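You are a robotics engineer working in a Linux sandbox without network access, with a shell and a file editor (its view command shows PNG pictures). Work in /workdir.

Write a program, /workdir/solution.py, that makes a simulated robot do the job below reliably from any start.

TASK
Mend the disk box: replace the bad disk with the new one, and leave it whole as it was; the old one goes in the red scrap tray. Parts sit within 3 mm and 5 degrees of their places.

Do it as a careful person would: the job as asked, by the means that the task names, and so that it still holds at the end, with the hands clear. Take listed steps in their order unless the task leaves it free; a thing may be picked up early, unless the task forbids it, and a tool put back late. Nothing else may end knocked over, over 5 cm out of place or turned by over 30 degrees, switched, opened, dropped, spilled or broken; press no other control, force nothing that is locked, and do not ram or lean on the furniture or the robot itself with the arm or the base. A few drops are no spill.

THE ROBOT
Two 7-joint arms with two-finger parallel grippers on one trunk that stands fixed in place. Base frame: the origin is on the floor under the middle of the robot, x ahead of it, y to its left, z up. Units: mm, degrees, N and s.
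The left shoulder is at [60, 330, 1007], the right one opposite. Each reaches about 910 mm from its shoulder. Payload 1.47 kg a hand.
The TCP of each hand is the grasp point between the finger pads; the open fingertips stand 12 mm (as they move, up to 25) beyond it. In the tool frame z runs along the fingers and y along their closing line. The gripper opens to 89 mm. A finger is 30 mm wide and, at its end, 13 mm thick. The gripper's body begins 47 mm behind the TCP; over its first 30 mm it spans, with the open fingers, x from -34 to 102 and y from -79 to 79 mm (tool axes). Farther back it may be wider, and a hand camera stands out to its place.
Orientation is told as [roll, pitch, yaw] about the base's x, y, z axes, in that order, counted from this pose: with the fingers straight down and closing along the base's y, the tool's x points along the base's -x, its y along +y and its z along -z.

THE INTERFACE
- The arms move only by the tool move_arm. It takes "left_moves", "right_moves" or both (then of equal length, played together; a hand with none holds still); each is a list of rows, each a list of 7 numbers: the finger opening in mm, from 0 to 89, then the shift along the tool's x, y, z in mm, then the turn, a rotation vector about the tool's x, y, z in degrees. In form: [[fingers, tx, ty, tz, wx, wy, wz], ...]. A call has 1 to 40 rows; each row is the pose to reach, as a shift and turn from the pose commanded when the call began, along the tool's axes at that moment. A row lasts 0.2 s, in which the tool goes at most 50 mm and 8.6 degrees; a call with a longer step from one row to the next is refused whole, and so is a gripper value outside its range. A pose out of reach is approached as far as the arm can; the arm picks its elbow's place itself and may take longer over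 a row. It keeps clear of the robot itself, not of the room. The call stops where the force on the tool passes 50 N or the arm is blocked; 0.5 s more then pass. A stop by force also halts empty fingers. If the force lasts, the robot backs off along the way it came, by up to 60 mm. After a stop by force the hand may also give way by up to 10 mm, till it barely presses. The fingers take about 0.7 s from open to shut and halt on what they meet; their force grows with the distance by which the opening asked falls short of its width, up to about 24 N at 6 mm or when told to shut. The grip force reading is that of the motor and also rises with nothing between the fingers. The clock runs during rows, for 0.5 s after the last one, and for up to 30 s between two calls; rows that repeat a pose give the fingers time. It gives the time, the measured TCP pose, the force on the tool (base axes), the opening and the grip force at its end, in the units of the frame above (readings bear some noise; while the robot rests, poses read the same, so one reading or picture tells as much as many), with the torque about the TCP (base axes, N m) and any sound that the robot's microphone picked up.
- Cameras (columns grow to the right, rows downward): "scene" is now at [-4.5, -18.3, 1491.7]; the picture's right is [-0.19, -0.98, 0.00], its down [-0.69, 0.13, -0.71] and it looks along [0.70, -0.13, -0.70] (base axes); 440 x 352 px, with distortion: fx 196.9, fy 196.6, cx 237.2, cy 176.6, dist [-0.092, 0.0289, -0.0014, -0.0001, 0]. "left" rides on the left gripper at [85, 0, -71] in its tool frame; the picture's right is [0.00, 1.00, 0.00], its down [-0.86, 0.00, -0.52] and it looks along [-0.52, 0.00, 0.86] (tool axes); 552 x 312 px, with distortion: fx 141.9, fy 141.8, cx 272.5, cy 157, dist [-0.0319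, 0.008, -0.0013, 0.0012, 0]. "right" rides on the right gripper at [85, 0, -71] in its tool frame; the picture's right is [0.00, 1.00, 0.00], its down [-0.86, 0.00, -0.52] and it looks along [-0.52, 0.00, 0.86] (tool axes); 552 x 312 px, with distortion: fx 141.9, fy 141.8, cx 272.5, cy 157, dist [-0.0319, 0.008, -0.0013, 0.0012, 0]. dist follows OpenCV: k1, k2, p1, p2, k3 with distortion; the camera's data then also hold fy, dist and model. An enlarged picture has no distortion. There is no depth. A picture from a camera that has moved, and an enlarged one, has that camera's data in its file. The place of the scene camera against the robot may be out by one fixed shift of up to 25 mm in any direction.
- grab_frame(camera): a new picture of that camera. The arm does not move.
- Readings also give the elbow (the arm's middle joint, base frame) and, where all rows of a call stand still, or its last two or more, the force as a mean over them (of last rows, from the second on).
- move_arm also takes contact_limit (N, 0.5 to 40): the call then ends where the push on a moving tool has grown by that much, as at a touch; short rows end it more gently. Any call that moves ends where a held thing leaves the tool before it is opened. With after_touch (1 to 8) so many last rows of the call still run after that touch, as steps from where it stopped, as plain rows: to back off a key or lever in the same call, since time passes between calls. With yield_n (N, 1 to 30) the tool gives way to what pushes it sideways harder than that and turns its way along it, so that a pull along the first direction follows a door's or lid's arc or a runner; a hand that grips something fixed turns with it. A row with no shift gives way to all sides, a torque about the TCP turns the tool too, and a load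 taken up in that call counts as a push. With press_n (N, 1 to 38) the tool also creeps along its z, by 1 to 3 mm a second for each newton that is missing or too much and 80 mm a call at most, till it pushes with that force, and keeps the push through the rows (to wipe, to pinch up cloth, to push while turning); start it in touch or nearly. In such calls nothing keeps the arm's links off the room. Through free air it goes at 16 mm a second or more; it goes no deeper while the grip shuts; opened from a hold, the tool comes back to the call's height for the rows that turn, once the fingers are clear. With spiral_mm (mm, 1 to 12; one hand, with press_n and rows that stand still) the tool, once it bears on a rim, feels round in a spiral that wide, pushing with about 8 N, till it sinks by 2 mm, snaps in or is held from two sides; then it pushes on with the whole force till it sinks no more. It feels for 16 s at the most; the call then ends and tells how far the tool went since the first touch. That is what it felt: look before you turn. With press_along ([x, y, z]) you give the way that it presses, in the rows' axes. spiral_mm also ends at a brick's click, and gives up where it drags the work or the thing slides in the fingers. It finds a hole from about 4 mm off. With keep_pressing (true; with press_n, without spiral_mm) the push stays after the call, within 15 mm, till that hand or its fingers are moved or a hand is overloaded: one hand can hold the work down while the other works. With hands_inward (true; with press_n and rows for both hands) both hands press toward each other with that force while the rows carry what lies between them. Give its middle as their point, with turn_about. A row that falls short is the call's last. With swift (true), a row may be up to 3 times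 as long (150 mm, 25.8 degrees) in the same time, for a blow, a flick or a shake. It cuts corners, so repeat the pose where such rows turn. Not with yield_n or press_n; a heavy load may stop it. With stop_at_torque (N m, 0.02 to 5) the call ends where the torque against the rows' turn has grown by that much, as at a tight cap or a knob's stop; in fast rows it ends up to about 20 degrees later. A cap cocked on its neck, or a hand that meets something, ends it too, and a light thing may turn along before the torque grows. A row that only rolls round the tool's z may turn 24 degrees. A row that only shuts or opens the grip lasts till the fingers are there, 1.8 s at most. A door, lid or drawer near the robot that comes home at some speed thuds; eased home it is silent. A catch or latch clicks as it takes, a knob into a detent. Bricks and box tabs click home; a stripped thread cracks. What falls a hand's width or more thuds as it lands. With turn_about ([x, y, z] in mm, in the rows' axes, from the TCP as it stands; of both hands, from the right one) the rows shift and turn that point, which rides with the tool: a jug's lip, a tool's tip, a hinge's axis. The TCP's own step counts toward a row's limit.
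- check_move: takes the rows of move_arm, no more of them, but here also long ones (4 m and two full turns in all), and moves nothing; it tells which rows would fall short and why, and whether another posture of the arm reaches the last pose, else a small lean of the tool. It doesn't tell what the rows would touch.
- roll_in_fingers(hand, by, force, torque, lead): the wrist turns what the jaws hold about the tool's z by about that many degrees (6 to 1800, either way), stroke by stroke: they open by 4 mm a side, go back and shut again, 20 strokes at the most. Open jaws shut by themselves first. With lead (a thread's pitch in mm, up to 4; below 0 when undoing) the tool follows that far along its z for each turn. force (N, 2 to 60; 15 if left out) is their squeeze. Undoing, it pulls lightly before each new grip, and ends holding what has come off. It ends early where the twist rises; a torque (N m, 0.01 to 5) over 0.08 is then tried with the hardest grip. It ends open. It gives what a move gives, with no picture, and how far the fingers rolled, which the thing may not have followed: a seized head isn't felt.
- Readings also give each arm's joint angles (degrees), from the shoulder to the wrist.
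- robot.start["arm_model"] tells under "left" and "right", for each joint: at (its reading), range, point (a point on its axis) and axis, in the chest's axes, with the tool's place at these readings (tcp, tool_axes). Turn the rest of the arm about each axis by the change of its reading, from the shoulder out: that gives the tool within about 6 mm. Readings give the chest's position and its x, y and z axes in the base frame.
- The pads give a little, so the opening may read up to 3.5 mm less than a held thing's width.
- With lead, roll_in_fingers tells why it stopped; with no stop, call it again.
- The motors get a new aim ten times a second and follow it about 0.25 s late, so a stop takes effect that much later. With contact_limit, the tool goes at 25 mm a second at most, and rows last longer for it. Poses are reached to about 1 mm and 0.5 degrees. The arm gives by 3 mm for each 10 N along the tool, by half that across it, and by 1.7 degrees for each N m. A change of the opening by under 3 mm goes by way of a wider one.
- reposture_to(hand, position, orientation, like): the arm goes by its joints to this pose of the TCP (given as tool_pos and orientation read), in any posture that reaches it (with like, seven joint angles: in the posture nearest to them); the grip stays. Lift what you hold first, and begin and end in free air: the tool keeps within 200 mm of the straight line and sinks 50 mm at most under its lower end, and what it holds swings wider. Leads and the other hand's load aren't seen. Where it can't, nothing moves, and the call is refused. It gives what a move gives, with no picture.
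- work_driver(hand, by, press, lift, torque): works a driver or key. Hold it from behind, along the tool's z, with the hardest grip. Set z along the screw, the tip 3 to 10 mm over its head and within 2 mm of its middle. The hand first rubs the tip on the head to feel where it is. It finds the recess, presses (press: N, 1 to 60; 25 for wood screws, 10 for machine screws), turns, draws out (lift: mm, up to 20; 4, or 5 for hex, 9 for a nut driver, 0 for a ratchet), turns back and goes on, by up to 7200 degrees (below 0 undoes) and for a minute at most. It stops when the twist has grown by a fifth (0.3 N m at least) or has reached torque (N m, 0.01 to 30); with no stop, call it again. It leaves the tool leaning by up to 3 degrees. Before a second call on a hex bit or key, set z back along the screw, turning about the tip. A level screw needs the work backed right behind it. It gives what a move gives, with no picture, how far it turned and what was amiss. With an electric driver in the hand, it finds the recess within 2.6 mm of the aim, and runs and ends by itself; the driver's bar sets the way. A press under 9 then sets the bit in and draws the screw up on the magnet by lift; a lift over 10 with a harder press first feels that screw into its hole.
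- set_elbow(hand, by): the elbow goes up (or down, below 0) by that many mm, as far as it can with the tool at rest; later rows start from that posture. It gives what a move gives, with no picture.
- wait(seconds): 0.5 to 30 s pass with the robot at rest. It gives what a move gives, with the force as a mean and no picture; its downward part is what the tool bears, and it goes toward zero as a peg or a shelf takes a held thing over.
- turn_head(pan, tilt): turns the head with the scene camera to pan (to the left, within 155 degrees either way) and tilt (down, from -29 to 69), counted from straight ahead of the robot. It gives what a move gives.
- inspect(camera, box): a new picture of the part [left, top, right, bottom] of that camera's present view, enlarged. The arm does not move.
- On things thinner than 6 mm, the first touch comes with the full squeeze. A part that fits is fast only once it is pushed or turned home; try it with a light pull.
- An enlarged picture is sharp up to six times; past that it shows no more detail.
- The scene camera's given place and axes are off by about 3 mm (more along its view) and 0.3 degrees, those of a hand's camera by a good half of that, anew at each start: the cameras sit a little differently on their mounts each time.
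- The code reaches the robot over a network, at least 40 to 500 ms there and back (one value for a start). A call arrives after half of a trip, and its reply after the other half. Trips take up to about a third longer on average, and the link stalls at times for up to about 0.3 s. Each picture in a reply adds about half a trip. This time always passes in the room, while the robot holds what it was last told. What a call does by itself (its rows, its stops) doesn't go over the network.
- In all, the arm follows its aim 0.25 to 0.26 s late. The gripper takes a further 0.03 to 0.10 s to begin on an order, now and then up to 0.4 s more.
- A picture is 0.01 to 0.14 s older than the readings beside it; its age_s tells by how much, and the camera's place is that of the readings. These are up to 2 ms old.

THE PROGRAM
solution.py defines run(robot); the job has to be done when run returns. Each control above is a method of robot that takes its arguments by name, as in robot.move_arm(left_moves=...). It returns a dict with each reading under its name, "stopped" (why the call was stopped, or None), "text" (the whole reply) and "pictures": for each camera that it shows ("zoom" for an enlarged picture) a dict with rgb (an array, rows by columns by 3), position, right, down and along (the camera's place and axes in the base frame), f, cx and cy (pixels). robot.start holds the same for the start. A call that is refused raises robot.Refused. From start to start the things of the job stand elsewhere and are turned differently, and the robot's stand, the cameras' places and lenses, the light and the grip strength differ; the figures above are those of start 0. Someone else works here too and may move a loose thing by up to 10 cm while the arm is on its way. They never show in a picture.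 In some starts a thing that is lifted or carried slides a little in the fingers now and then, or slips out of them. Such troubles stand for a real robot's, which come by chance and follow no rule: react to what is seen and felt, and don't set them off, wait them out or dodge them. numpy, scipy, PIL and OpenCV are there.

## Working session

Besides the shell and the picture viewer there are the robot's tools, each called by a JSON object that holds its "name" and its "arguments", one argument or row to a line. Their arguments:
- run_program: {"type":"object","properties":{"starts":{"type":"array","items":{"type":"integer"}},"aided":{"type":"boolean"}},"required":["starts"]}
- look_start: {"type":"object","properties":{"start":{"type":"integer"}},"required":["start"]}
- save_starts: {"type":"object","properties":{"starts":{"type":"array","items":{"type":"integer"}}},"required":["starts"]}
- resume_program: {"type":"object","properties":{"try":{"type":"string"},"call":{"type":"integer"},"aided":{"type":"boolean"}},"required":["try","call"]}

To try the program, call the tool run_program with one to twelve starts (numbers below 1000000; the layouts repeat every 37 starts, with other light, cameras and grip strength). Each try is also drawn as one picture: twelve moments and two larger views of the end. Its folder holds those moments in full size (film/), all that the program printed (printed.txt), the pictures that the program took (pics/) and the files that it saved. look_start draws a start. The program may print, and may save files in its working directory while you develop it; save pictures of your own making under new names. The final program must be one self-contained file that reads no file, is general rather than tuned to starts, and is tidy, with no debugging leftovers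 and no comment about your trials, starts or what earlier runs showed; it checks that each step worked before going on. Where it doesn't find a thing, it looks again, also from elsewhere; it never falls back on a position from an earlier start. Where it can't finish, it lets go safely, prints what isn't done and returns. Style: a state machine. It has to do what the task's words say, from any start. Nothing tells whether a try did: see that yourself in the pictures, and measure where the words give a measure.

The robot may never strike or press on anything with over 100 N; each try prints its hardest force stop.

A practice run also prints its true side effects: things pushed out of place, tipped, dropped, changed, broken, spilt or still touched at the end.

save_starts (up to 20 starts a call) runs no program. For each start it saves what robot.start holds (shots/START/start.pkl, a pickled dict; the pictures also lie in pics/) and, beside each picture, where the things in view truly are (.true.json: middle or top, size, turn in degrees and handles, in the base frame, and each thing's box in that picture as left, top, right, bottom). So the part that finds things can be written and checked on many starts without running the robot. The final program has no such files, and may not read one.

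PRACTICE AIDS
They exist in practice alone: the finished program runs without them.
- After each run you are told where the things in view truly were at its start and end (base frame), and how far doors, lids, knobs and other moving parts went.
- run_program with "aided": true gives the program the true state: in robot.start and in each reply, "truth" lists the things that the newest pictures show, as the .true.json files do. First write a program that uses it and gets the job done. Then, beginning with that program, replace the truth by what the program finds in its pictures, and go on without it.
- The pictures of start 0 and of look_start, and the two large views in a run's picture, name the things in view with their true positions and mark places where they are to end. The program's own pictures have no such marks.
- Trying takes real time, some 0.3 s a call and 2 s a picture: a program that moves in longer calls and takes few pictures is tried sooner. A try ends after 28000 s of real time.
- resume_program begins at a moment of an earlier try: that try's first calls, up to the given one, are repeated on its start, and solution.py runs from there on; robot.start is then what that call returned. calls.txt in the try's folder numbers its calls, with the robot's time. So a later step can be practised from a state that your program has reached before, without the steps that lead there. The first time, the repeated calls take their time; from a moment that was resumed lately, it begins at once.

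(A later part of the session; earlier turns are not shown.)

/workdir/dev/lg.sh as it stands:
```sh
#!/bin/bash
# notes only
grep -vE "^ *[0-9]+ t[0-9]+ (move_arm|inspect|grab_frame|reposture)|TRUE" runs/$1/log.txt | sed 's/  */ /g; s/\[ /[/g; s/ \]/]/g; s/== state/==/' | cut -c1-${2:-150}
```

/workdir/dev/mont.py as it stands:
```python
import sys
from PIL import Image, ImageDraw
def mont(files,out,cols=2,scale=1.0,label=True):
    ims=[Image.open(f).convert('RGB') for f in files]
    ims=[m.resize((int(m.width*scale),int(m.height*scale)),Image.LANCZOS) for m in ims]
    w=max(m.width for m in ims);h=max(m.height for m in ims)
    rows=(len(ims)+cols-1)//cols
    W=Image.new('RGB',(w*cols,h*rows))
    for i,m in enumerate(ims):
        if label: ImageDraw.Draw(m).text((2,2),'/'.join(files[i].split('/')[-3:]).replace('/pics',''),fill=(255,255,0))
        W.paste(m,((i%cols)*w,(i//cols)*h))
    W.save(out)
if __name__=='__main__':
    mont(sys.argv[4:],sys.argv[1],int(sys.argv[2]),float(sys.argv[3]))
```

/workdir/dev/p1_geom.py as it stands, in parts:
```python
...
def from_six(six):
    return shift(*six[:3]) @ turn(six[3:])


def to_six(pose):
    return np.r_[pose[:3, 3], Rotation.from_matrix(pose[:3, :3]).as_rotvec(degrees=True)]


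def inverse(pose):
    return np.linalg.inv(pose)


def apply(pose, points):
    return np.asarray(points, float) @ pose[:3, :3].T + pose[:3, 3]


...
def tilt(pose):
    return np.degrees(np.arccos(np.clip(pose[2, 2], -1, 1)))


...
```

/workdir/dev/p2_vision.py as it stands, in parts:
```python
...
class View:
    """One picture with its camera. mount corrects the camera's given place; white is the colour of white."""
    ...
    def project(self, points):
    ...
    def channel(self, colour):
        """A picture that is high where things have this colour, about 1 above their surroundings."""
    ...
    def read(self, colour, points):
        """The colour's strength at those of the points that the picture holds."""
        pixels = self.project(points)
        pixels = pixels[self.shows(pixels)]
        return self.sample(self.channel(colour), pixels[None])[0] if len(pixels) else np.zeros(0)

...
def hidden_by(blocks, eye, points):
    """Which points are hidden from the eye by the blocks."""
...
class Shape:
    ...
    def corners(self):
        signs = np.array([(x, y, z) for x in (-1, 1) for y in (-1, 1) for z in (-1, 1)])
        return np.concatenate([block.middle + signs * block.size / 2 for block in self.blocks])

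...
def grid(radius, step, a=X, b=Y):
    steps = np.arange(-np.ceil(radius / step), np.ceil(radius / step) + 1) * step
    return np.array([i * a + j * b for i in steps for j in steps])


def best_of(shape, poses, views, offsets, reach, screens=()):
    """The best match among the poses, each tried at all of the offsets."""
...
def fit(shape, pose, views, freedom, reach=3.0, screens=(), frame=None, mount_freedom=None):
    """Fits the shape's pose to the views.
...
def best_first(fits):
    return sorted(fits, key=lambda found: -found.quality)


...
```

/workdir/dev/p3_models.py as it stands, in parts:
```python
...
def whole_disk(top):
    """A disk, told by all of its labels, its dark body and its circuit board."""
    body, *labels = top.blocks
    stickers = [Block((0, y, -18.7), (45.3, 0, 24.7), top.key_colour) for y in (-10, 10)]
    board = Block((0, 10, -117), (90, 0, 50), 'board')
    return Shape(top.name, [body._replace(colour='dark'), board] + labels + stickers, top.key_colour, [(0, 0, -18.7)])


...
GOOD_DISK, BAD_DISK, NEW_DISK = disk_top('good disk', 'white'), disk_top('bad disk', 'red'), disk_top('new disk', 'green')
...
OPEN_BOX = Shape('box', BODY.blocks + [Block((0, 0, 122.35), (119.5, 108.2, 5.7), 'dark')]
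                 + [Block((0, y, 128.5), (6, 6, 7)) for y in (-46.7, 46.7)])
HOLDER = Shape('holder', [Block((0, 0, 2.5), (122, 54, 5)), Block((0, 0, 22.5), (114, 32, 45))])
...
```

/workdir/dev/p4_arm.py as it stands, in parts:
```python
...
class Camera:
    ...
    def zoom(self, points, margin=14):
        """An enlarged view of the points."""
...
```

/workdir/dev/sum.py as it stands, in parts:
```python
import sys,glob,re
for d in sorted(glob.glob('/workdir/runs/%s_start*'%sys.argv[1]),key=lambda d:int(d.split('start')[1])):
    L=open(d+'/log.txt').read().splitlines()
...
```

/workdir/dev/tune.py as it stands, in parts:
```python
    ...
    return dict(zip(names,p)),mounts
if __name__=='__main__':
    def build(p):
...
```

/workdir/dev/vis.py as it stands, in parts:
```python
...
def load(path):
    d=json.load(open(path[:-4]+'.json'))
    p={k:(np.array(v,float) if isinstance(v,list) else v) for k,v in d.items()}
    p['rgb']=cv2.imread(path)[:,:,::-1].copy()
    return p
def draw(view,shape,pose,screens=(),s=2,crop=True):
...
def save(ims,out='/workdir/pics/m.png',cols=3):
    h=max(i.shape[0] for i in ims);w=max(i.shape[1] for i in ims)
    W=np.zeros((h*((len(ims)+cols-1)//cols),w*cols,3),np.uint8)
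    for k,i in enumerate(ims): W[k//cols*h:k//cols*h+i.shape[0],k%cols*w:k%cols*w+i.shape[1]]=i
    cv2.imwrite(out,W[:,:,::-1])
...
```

View /workdir/pics/m.png

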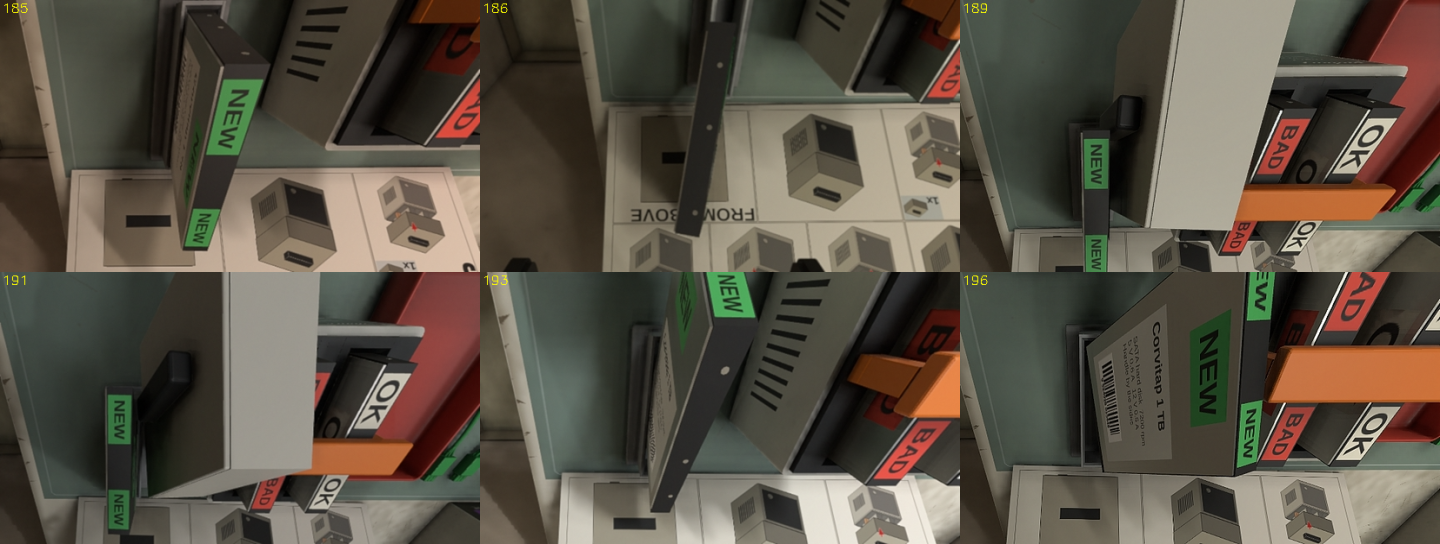

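```bash
cd /workdir; ls runs/017_start112/pics | tail -12; dev/lg.sh 017_start112 | tail -30; python3 dev/mont.py pics/m.png 2 1.0 $(ls runs/017_start112/pics/*zoom*.png | tail -2) $(ls runs/017_start112/pics/*right*.png | tail -4 | head -2)
```

```text
121_right.json
121_right.png
123_zoom.json
123_zoom.png
125_zoom.json
125_zoom.png
129_right.json
129_right.png
132_right.json
132_right.png
136_right.json
136_right.png
 hold clamp bar [-0.7 -0.1 0.2 -0.1 0.4 0.] 0.95 0.95
 lower stop 0.12 0.80
 lower stop 0.12 1.20
 == check clamp bar
 measure clamp bar [-149.9 -0.2 47.3 0.2 -0.1 -0.1] 0.96 [-149.9 0. 47.6 0. 0. -0.1] 0.96
 == plan clamp bar
 == plan bad disk
 == read_labels bad disk
 track box [0.3 0.2 0. 0. 0. -0.1] 0.87
 red (0.00, 1.00)
 == plan bad disk
 room 6.00 -86.53
 tray [-11.5 159.9 0. 0. 0. 0.8] 0.56
 == grasp bad disk
 measure bad disk [0.2 -24. 159.7 0. 0.4 -0.] 0.94 [0.6 -24. 159.4 0. 0. -0.] 0.94
 measure bad disk [0.4 -23.9 159. -0. 0.2 -0.] 0.94 [-0.1 -23.9 159.4 0. 0. -0.] 0.94
 == lift bad disk
 hold bad disk [-0.3 -0. 0.5 0. 0.1 0.1] 0.94 0.94
 == scrap bad disk
 tray [-10.7 159.1 0. 0. 0. 0.2] 0.70
 hold bad disk [-0. 0.7 0.5 -0. -0.1 0.2] 0.93 0.93
 tray [-11.4 159.1 0. 0. 0. 0.7] 0.64
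 survey bad disk [-88.1 169.9 11.8 68.8 -70. -68.6] 0.40
 == plan bad disk
 == locate bad disk
 search bad disk (([-118.8 132.8 147. 0. 0. -90.], 0.28))
 survey bad disk [-122.9 117.2 142.5 5.1 1.8 -92.7] 0.21
 search bad disk (([-113.9 75.9 152. 0. 0. -77.], 0.23))
 search bad disk (([-116.6 120.8 147. 0. 0. 83.], 0.17))
 TROUBLE the bad disk was not found
```

```bash
cd /workdir; python3 dev/mont.py pics/m.png 2 1.3 runs/017_start112/pics/12[35]_zoom.png runs/017_start112/pics/121_right.png runs/017_start112/pics/129_right.png; grep -n "TRUE bad" runs/017_start112/log.txt | tail -3; ls runs/017_start112/pics | tail -30 | grep png | tr '\n' ' '
```

```text
180:        TRUE bad disk [720.0, -70.0, 783.0] yaw 179.0 tilt 65
182:        TRUE bad disk [718.0, -70.0, 779.0] yaw 179.0 tilt 69
184:        TRUE bad disk [711.0, -70.0, 754.0] yaw 4.0 tilt 90
085_right.png 088_zoom.png 092_zoom.png 097_zoom.png 099_right.png 100_zoom.png 114_right.png 116_zoom.png 118_zoom.png 121_right.png 123_zoom.png 125_zoom.png 129_right.png 132_right.png 136_right.png 
```

View /workdir/pics/m.png

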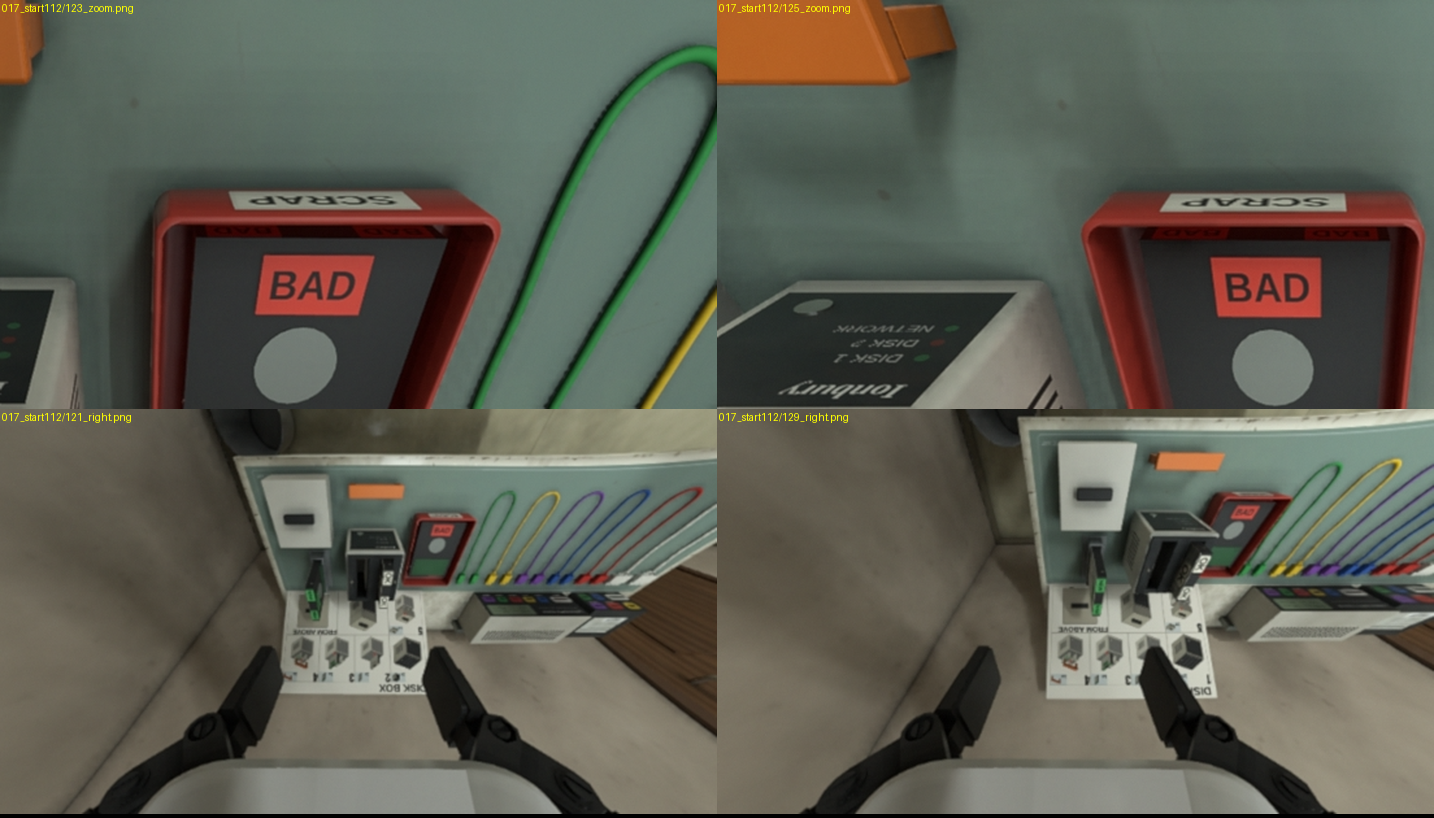

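```bash
cd /workdir; cat runs/017_start112/pics/123_zoom.json; echo; grep -nE "^ *12[1-5] " runs/017_start112/calls.txt | cut -c1-250; grep -nE "^ *12[1-5] " runs/017_start112/log.txt | cut -c1-200; python3 - <<'EOF'
from PIL import Image
import glob
print({Image.open(f).size for f in glob.glob('/workdir/runs/017_start112/pics/*zoom.png')})
EOF
```

```text
{"position": [558.3, -143.9, 1023.2], "right": [0.0026, 1.0, -0.0033], "down": [0.6953, 0.0006, 0.7188], "along": [0.7188, -0.0042, -0.6953], "f": 449.2, "cx": 104.0, "cy": 431.8, "age_s": 0.031}
{(552, 315)}
```

```bash
cd /workdir; grep -n inspect runs/017_start112/calls.txt | tail -5; cat > dev/t5.py <<'EOF'
exec(open('/workdir/dev/vis.py').read())
import pickle
K=pickle.load(open('/workdir/runs/017_start112/kept.pkl','rb'))
for k in K:
    if k['kind']=='survey' and k['name']=='bad disk':
        print(k['n'], to_six(inverse(k['box'])@k['pose']), to_six(inverse(k['box'])@k['tool']))
        p=load('/workdir/runs/017_start112/pics/121_right.png'); v=View(p)
        if 'given' in k: v.given=k['given']
        else: v.given=View(load('/workdir/runs/017_start112/pics/%03d_zoom.png'%k['n'])).given
        px=v.project(apply(k['pose'],whole_disk(BAD_DISK).corners())); print(px.min(0),px.max(0))
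EOF
python3 dev/t5.py; sed -n 184,196p runs/017_start112/log.txt | cut -c1-200
```

```text
81:81 147.0 s inspect
94:94 173.9 s inspect
96:96 175.9 s inspect
100:100 184.5 s inspect
102:102 186.5 s inspect
94 [-84.85 158.12  14.    69.63 -68.74 -68.74] [  2.35 107.72 229.62  -0.31 165.1   -0.24]
[272.94  26.08] [349.81 123.06]
96 [-84.85 158.12  14.    69.63 -68.74 -68.74] [  3.11 209.83 227.92  -0.17 165.1   -0.26]
[195.95  24.6 ] [273.33 122.89]
100 [-118.82  132.83  147.      0.      0.    -90.  ] [-66.76  85.83 237.12  -0.17 165.2   -0.26]
[268.46  46.57] [384.06  98.  ]
102 [-118.82  132.83  147.      0.      0.    -90.  ] [-65.98 183.53 236.42  -0.26 165.1    0.46]
[155.7   45.56] [272.4   97.08]
        TRUE bad disk [711.0, -70.0, 754.0] yaw 4.0 tilt 90
 90 t165 move_arm n9  [641.5, -66.6, 993.7] [55.6, -5.5, -98.1] F[0.2, 0.0, 0.6] w88.8 j[24, 13, 7, 112, -79, 36, 7] 
 91 t170 move_arm n23  [586.1, -270.1, 1149.6] [-0.2, -15.1, -0.1] F[-0.6, 0.4, -0.3] w88.8 j[13, 0, -5, 92, -2, 73, -172] 
 92 t0 grab_frame
    tray [-11.4 159.1   0.    0.    0.    0.7] 0.64
 93 t174 move_arm n12  [727.8, -122.7, 968.5] [-0.2, -14.9, 0.0] F[0.1, -0.4, -0.5] w88.8 j[19, 36, -1, 70, -5, 59, -159] 
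 94 t0 inspect
 95 t176 move_arm n6  [729.0, -20.6, 966.8] [-0.2, -14.9, -0.1] F[0.0, 0.0, 0.5] w88.8 j[26, 49, 0, 48, -7, 69, -151] 
 96 t0 inspect
    survey bad disk [-88.1 169.9  11.8  68.8 -70.  -68.6] 0.40
    == state plan bad disk
    == state locate bad disk
 97 t180 move_arm n15  [585.2, -271.0, 1148.9] [-0.2, -14.9, -0.1] F[0.5, -0.2, -0.3] w88.8 j[13, -1, -5, 92, -2, 73, -172] 
```

```bash
cd /workdir; cat > dev/t5.py <<'EOF'
exec(open('/workdir/dev/vis.py').read())
import pickle
K=[k for k in pickle.load(open('/workdir/runs/017_start112/kept.pkl','rb')) if k['kind']=='survey' and k['name']=='bad disk']
ims=[]
for k,n in zip(K,(116,118)):
    v=View(load('/workdir/runs/017_start112/pics/%03d_zoom.png'%n),k['mount'],k['white'])
    ims.append(draw(v,whole_disk(BAD_DISK),k['pose'],s=1))
for c in ('red','board','dark'):
    ims.append(np.repeat(np.clip((v.channel(c)+(2 if c=='dark' else 0))*(128 if c=='dark' else 255),0,255).astype(np.uint8)[:,:,None],3,2))
save(ims,cols=3)
EOF
python3 dev/t5.py
```

```text
(no output)
```

View /workdir/pics/m.png

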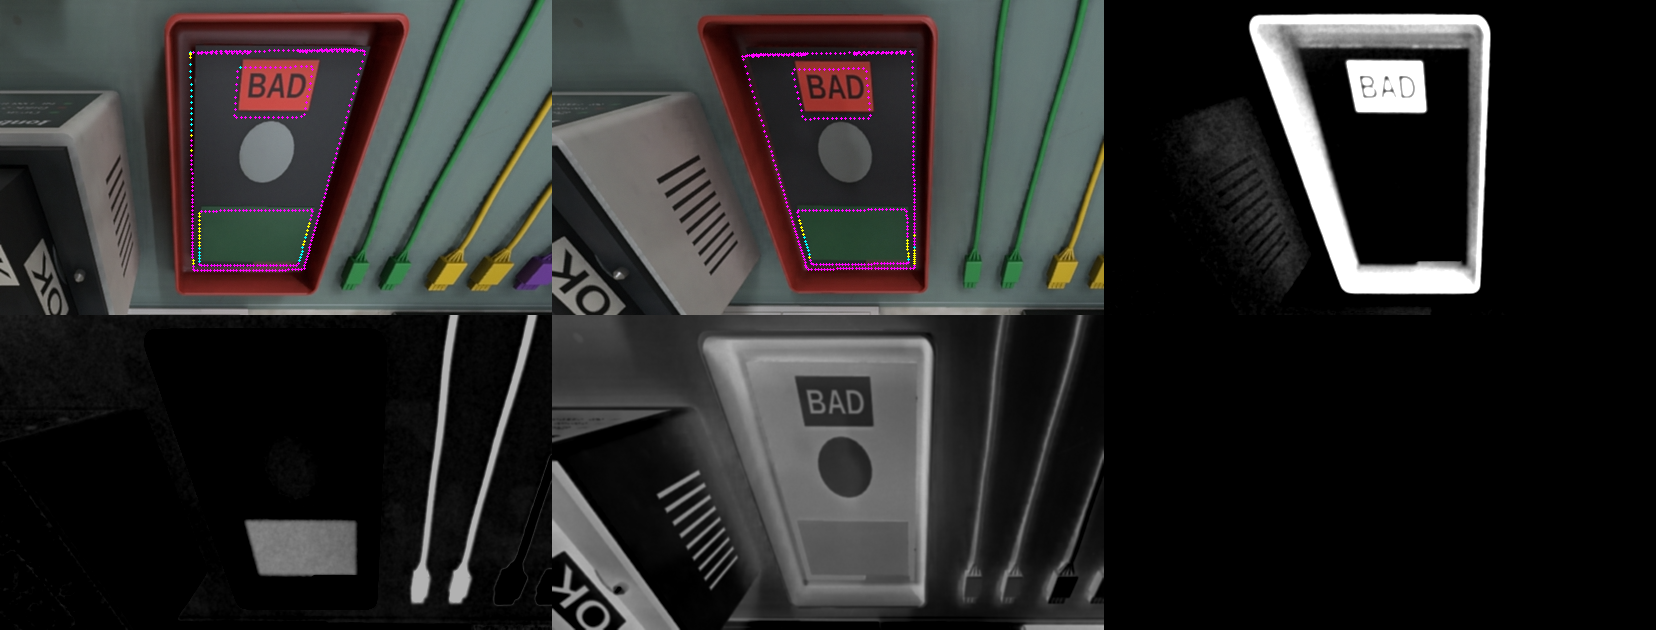

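```bash
cd /workdir; python3 -c "import cv2; print(cv2.__version__, hasattr(cv2,'approxPolyN'))"; cat > dev/t5.py <<'EOF'
exec(open('/workdir/dev/vis.py').read())
import pickle
ims=[]
for d in sorted(glob.glob('/workdir/runs/01[89]_start*')):
    K=pickle.load(open(d+'/kept.pkl','rb'))
    S=[k for k in K if k['kind']=='survey' and k['pose'] is None and 'disk' in k['name']]
    for k in S[::2]:
        t=[t for t in k['truth'] if k['name'] in t['name']]
        print(d[-12:],k['name'],k['n'],[(np.round(np.array(t['centre'])-k['box'][:3,3]),t['yaw'],t['tilt'],t.get('foot_top_z')) for t in t])
print(t)
EOF
python3 dev/t5.py
```

```text
4.12.0 True
018_start148 bad disk 98 [(array([-47., 254.,  31.]), 85.0, 90, [740.0, 802.0])]
018_start148 new disk 124 [(array([  18., -177.,   39.]), 90.0, 113, [740.0, 818.0])]
018_start149 bad disk 99 [(array([-135.,  262.,   14.]), -115.0, 92, [740.0, 768.0])]
018_start149 new disk 126 [(array([ -11., -101.,   93.]), -71.0, 68, [767.0, 898.0])]
018_start150 bad disk 100 [(array([-43., 194.,  50.]), -115.0, 90, [780.0, 800.0])]
018_start150 new disk 127 [(array([  33., -175.,   39.]), 90.0, 114, [740.0, 818.0])]
018_start151 bad disk 98 [(array([-89., 212.,  51.]), -111.0, 88, [776.0, 806.0])]
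018_start151 new disk 125 [(array([ 96., -29.,  51.]), 5.0, 90, [740.0, 841.0])]
018_start152 bad disk 96 [(array([ 40., 187.,  50.]), 77.0, 90, [780.0, 800.0])]
018_start152 new disk 122 [(array([136.,  -7.,  46.]), 0.0, 90, [740.0, 833.0])]
018_start153 bad disk 97 [(array([-81., 271.,  31.]), -83.0, 108, [740.0, 804.0])]
018_start154 bad disk 94 [(array([-24., 195.,  14.]), -9.0, 90, [744.0, 764.0])]
018_start154 new disk 120 [(array([  51., -178.,   40.]), 90.0, 109, [740.0, 819.0])]
018_start155 bad disk 96 [(array([-117.,  186.,   35.]), 162.0, 97, [740.0, 808.0])]
018_start155 new disk 122 [(array([ -89., -101.,   41.]), -101.0, 90, [740.0, 820.0])]
018_start156 bad disk 96 [(array([  3., 267.,  14.]), -77.0, 89, [740.0, 767.0])]
018_start156 new disk 122 [(array([89., 78., 51.]), 22.0, 90, [740.0, 842.0])]
018_start158 bad disk 100 [(array([ 32., 205.,  34.]), -175.0, 73, [743.0, 805.0])]
018_start158 new disk 127 [(array([  74., -178.,   39.]), 90.0, 114, [740.0, 817.0])]
018_start159 bad disk 98 [(array([101., 269.,  33.]), 20.0, 90, [740.0, 805.0])]
018_start159 new disk 124 [(array([ 28., -83.,  73.]), -89.0, 0, [740.0, 887.0])]
019_start185 new disk 62 [(array([  57., -137.,   92.]), -90.0, 8, [752.0, 912.0])]
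019_start186 new disk 84 [(array([ 110., -153.,  115.]), -90.0, 50, [767.0, 940.0])]
019_start187 new disk 85 [(array([ 109., -160.,  115.]), -90.0, 49, [768.0, 940.0])]
019_start188 new disk 84 [(array([  60., -136.,   91.]), -90.0, 19, [745.0, 917.0])]
019_start189 new disk 65 [(array([  39., -134.,   91.]), -90.0, 23, [745.0, 920.0])]
019_start190 new disk 109 [(array([  85., -136.,   89.]), -90.0, 54, [744.0, 913.0])]
019_start191 new disk 85 [(array([  42., -134.,   93.]), -90.0, 24, [745.0, 920.0])]
019_start192 new disk 63 [(array([  65., -134.,   93.]), -90.0, 21, [745.0, 918.0])]
019_start193 new disk 82 [(array([  25., -135.,   83.]), -91.0, 63, [744.0, 901.0])]
019_start194 new disk 85 [(array([  83., -135.,   93.]), -90.0, 43, [744.0, 921.0])]
019_start195 new disk 85 [(array([  33., -135.,   91.]), -90.0, 21, [745.0, 918.0])]
019_start196 new disk 65 [(array([ 23., -96., 109.]), -90.0, 36, [768.0, 931.0])]
[{'name': 'new disk', 'centre': [698.0, -326.0, 849.0], 'size': [20.0, 102.0, 147.0], 'yaw': -90.0, 'tilt': 36, 'foot_top_z': [768.0, 931.0]}]
```

```bash
cd /workdir; cat > dev/t5.py <<'EOF'
exec(open('/workdir/dev/vis.py').read())
import pickle
ims=[]
for d in sorted(glob.glob('/workdir/runs/019_start*')):
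    K=pickle.load(open(d+'/kept.pkl','rb'))
    S=[k for k in K if k['kind']=='survey' and k['pose'] is None and 'disk' in k['name']]
    for k in S:
        v=View(k['pic'],k['mount'],k['white'])
        im=cv2.resize(np.clip(v.rgb,0,255).astype(np.uint8),(368,208),interpolation=cv2.INTER_AREA)
        cv2.putText(im,d[-3:],(2,14),0,0.5,(255,255,0)); ims.append(im)
save(ims,cols=4)
EOF
python3 dev/t5.py
```

```text
(no output)
```

View /workdir/pics/m.png

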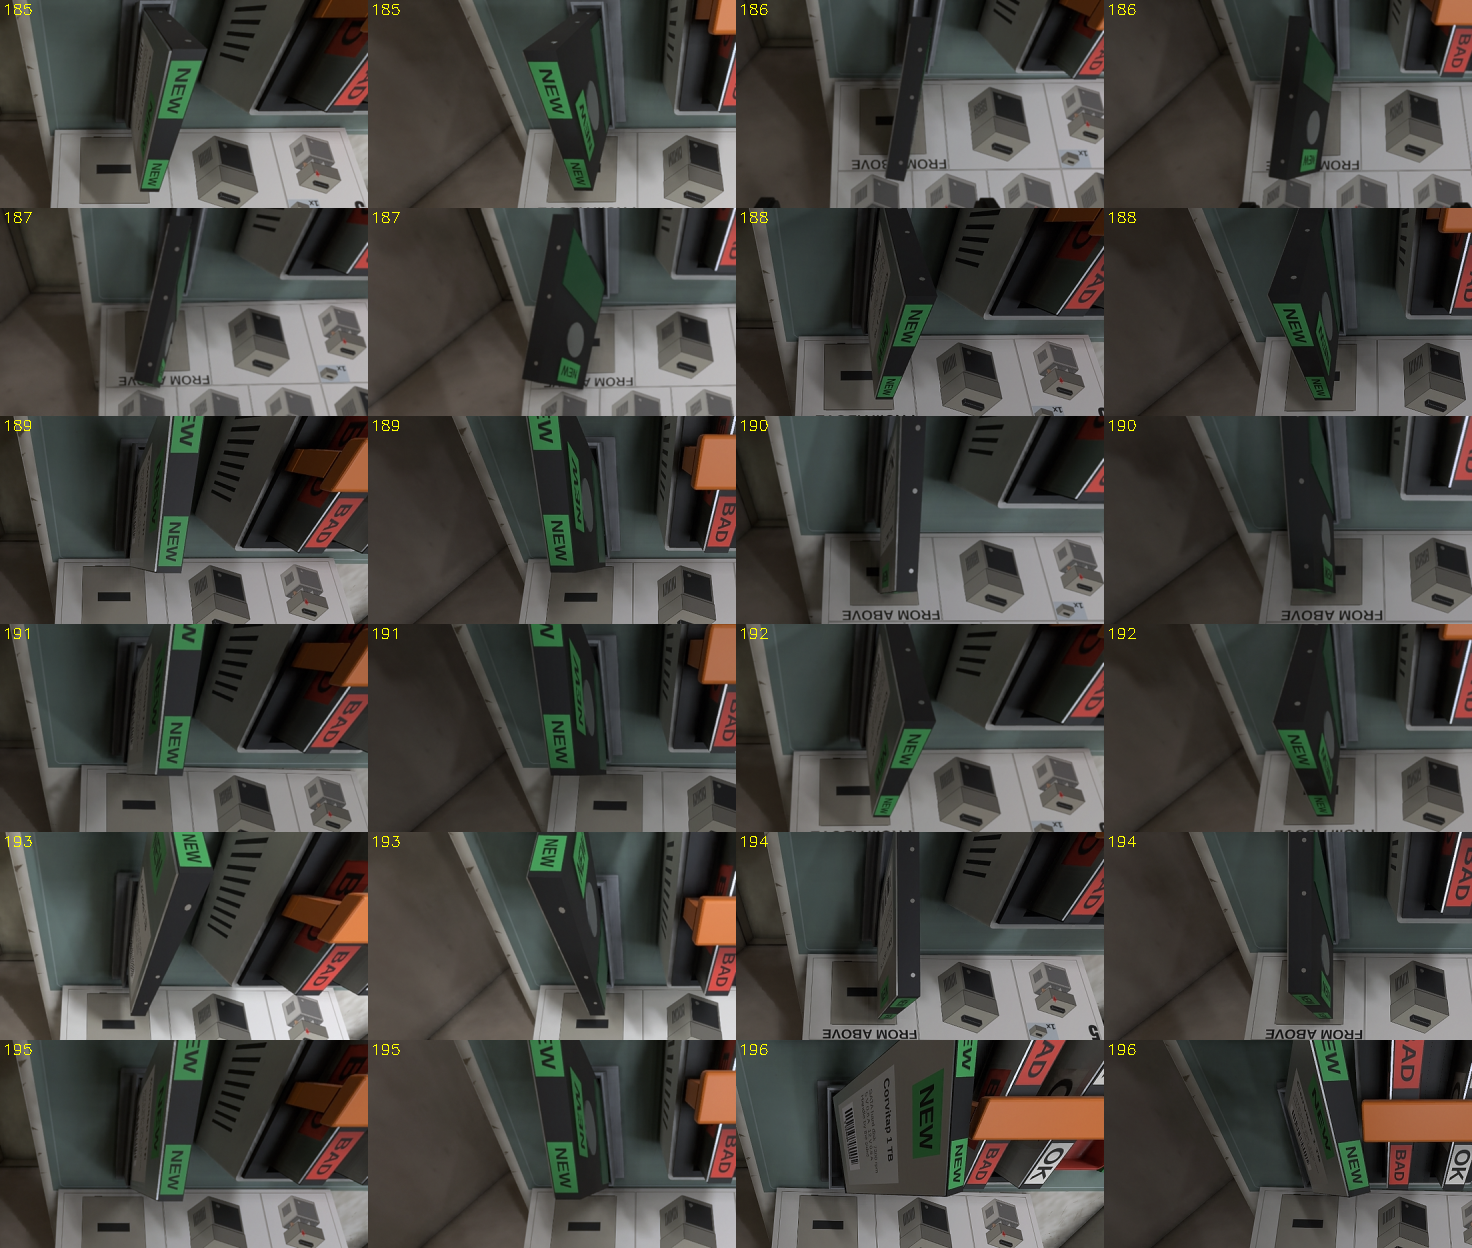

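```bash
cd /workdir; cat > dev/t6.py <<'EOF'
exec(open('/workdir/dev/vis.py').read())
import pickle
def label_poses(shape, view, count=4):
    lens = np.array([[view.focal[0], 0, view.middle[0]], [0, view.focal[1], view.middle[1]], [0, 0, 1]])
    for colour in {block.colour for block in shape.blocks if min(block.size) == 0}:
        image = view.channel(colour)
        contours = cv2.findContours((image > 0.25).astype(np.uint8), cv2.RETR_LIST, cv2.CHAIN_APPROX_NONE)[0]
        hulls = [cv2.convexHull(c) for c in contours if cv2.contourArea(c, True) < -60]
        hulls = [h for h, c in zip(hulls, [c for c in contours if cv2.contourArea(c, True) < -60]) if cv2.contourArea(c) > 0.7 * cv2.contourArea(h) and len(h) >= 4]
        for hull in sorted(hulls, key=cv2.contourArea, reverse=True)[:count]:
            quad = cv2.approxPolyN(hull.astype(np.float32), 4).reshape(-1, 2)
            for block in shape.blocks:
                if block.colour == colour and min(block.size) == 0:
                    a, b = np.diag(block.size)[np.array(block.size) > 0] / 2
                    corners = block.middle + np.array([a + b, a - b, -a - b, b - a])
                    for order in (quad, quad[::-1]):
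                        for roll in range(4):
                            _, turns, shifts, errors = cv2.solvePnPGeneric(corners, np.roll(order, roll, 0).astype(float), lens, None, flags=cv2.SOLVEPNP_IPPE)
                            for r, t, e in zip(turns, shifts, errors):
                                if not np.all(np.isfinite(r)): continue
                                pose = view.pose @ from_six(np.r_[t.ravel(), np.degrees(r.ravel())])
                                if e < 3 and not hidden_by(shape.blocks, apply(inverse(pose), view.eye), np.array([block.middle], float))[0]:
                                    yield pose
def recognise(shape, views, allowed, screens):
    t=time.time()
    poses = [pose for view in views for pose in label_poses(shape, view) if allowed(pose)]
    found = best_first(best_of(shape, [pose], views, grid(3,3), 3.0, screens) for pose in poses)
    fits = [fit(shape, pose, views, (10,)*6, 8, screens) for pose, _ in found[:8]]
    fits = [fit(shape, pose, views, (5,)*6, 3, screens) for pose, _ in best_first(fits)[:3]]
    return best_first(fits), len(poses), time.time()-t
def cases(pat='01[89]'):
    for d in sorted(glob.glob('/workdir/runs/%s_start*'%pat)):
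        K=pickle.load(open(d+'/kept.pkl','rb'))
        S=[k for k in K if k['kind']=='survey' and k['pose'] is None and 'disk' in k['name']]
        for a,b in zip(S[::2],S[1::2]):
            t=[t for t in a['truth'] if a['name'] in t['name']][0]
            yield d[-3:],a,b,t
if __name__=='__main__':
    ims=[]
    for d,a,b,t in cases():
        views=[View(k['pic'],k['mount'],k['white']) for k in (a,b)]
        shape=whole_disk(BAD_DISK if 'bad' in a['name'] else NEW_DISK)
        box=a['box']; screens=[(OPEN_BOX,box),(HOLDER,a['scene']['holder'])]
        fits,n,dt=recognise(shape,views,lambda p:-15<apply(inverse(box)@p,shape.corners())[:,2].min()<140,screens)
        c=lambda p:apply(p,(0,0,-73.5))-t['centre']
        print(d,a['name'],t['tilt'],n,'%.1fs'%dt,[(c(p).round().tolist(),round(tilt(p)),round(q,2)) for p,q in fits[:2]])
        if fits:
            im=cv2.resize(draw(views[0],shape,fits[0].pose,screens,s=1),(368,208),interpolation=cv2.INTER_AREA); cv2.putText(im,d,(2,14),0,0.5,(255,255,0)); ims.append(im)
    save(ims,cols=5)
EOF
python3 dev/t6.py 2>&1 | sed 's/np.float64//g'
```

```text
148 bad disk 90 8 3.2s [([-1.0, 1.0, -0.0], 90, (0.5)), ([0.0, 2.0, 5.0], 99, (0.42))]
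148 new disk 113 33 4.1s [([-0.0, -1.0, -2.0], 112, (0.68)), ([-0.0, -1.0, -2.0], 112, (0.68))]
149 bad disk 92 18 4.1s [([-55.0, -74.0, 157.0], 71, (0.35)), ([-55.0, -74.0, 157.0], 71, (0.35))]
149 new disk 68 0 0.1s []
150 bad disk 90 0 0.3s []
150 new disk 114 34 3.7s [([0.0, -1.0, -0.0], 114, (0.68)), ([0.0, -1.0, -0.0], 114, (0.68))]
151 bad disk 88 24 3.9s [([-64.0, 86.0, 28.0], 123, (0.36)), ([-64.0, 86.0, 28.0], 123, (0.35))]
151 new disk 90 16 3.9s [([-8.0, 99.0, 19.0], 98, (0.36)), ([-8.0, 100.0, 19.0], 98, (0.29))]
152 bad disk 90 58 5.0s [([-1.0, 1.0, 4.0], 95, (0.41)), ([-0.0, 1.0, 4.0], 95, (0.4))]
152 new disk 90 56 4.7s [([1.0, -0.0, -2.0], 91, (0.7)), ([1.0, -0.0, -2.0], 91, (0.7))]
153 bad disk 108 19 4.6s [([-0.0, -0.0, -2.0], 108, (0.55)), ([-0.0, -0.0, -2.0], 108, (0.55))]
154 bad disk 90 24 4.2s [([-1.0, -0.0, -0.0], 90, (0.6)), ([-66.0, 165.0, 73.0], 104, (0.49))]
154 new disk 109 23 4.3s [([0.0, -1.0, -1.0], 110, (0.69)), ([0.0, -1.0, -1.0], 110, (0.69))]
155 bad disk 97 38 4.7s [([-77.0, -78.0, 13.0], 122, (0.38)), ([-77.0, -78.0, 13.0], 122, (0.36))]
155 new disk 90 18 4.0s [([-1.0, 1.0, -1.0], 90, (0.66)), ([-1.0, 1.0, -1.0], 90, (0.66))]
156 bad disk 89 64 4.9s [([-88.0, 32.0, 181.0], 71, (0.75)), ([136.0, 206.0, -6.0], 89, (0.29))]
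156 new disk 90 34 4.2s [([2.0, 1.0, -4.0], 90, (0.73)), ([2.0, 1.0, -4.0], 90, (0.73))]
158 bad disk 73 46 4.5s [([-2.0, 2.0, 6.0], 80, (0.5)), ([98.0, 7.0, 53.0], 133, (0.37))]
158 new disk 114 28 4.9s [([0.0, -0.0, -2.0], 113, (0.7)), ([0.0, -0.0, -2.0], 113, (0.7))]
159 bad disk 90 82 5.2s [([1.0, 1.0, -1.0], 90, (0.62)), ([-4.0, 211.0, 46.0], 135, (0.27))]
159 new disk 0 82 5.9s [([0.0, -1.0, 1.0], 1, (0.55)), ([0.0, -1.0, 1.0], 1, (0.55))]
185 new disk 8 103 5.6s [([1.0, -1.0, 0.0], 8, (0.59)), ([1.0, -1.0, 0.0], 8, (0.59))]
186 new disk 50 29 3.8s [([-0.0, -0.0, -2.0], 50, (0.57)), ([2.0, -1.0, -3.0], 51, (0.53))]
187 new disk 49 51 5.0s [([1.0, -0.0, -2.0], 49, (0.59)), ([-1.0, 1.0, 2.0], 52, (0.57))]
188 new disk 19 112 6.5s [([1.0, -0.0, -2.0], 18, (0.61)), ([0.0, -1.0, -1.0], 19, (0.6))]
189 new disk 23 78 5.6s [([0.0, -1.0, 0.0], 23, (0.72)), ([0.0, -1.0, 0.0], 23, (0.71))]
190 new disk 54 34 4.5s [([2.0, -0.0, -4.0], 54, (0.52)), ([2.0, -0.0, -4.0], 54, (0.51))]
191 new disk 24 66 5.2s [([0.0, -1.0, -0.0], 24, (0.6)), ([0.0, -1.0, -0.0], 24, (0.6))]
192 new disk 21 110 6.3s [([2.0, 0.0, -4.0], 21, (0.57)), ([2.0, 0.0, -4.0], 21, (0.56))]
193 new disk 63 66 5.4s [([-1.0, -0.0, -2.0], 62, (0.57)), ([-1.0, -0.0, -2.0], 62, (0.56))]
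194 new disk 43 122 6.4s [([3.0, -0.0, -3.0], 43, (0.61)), ([3.0, -0.0, -3.0], 43, (0.6))]
195 new disk 21 91 5.6s [([-0.0, -2.0, 1.0], 21, (0.7)), ([-0.0, -2.0, 1.0], 21, (0.7))]
196 new disk 36 96 6.0s [([-0.0, 0.0, 1.0], 35, (0.66)), ([-1.0, -1.0, 2.0], 36, (0.59))]
```

```bash
cd /workdir; cat > dev/t5.py <<'EOF'
__name__='x'
exec(open('/workdir/dev/t6.py').read())
ims=[]
for d,a,b,t in cases('018'):
    if (d,a['name'][:3]) in (('149','bad'),('149','new'),('150','bad'),('151','bad'),('151','new'),('155','bad'),('156','bad'),('152','bad')):
        for k in (a,b):
            v=View(k['pic'],k['mount'],k['white'])
            im=cv2.resize(np.clip(v.rgb,0,255).astype(np.uint8),(368,208),interpolation=cv2.INTER_AREA)
            cv2.putText(im,d,(2,14),0,0.5,(255,255,0)); ims.append(im)
save(ims,cols=4)
EOF
python3 dev/t5.py
```

```text
(no output)
```

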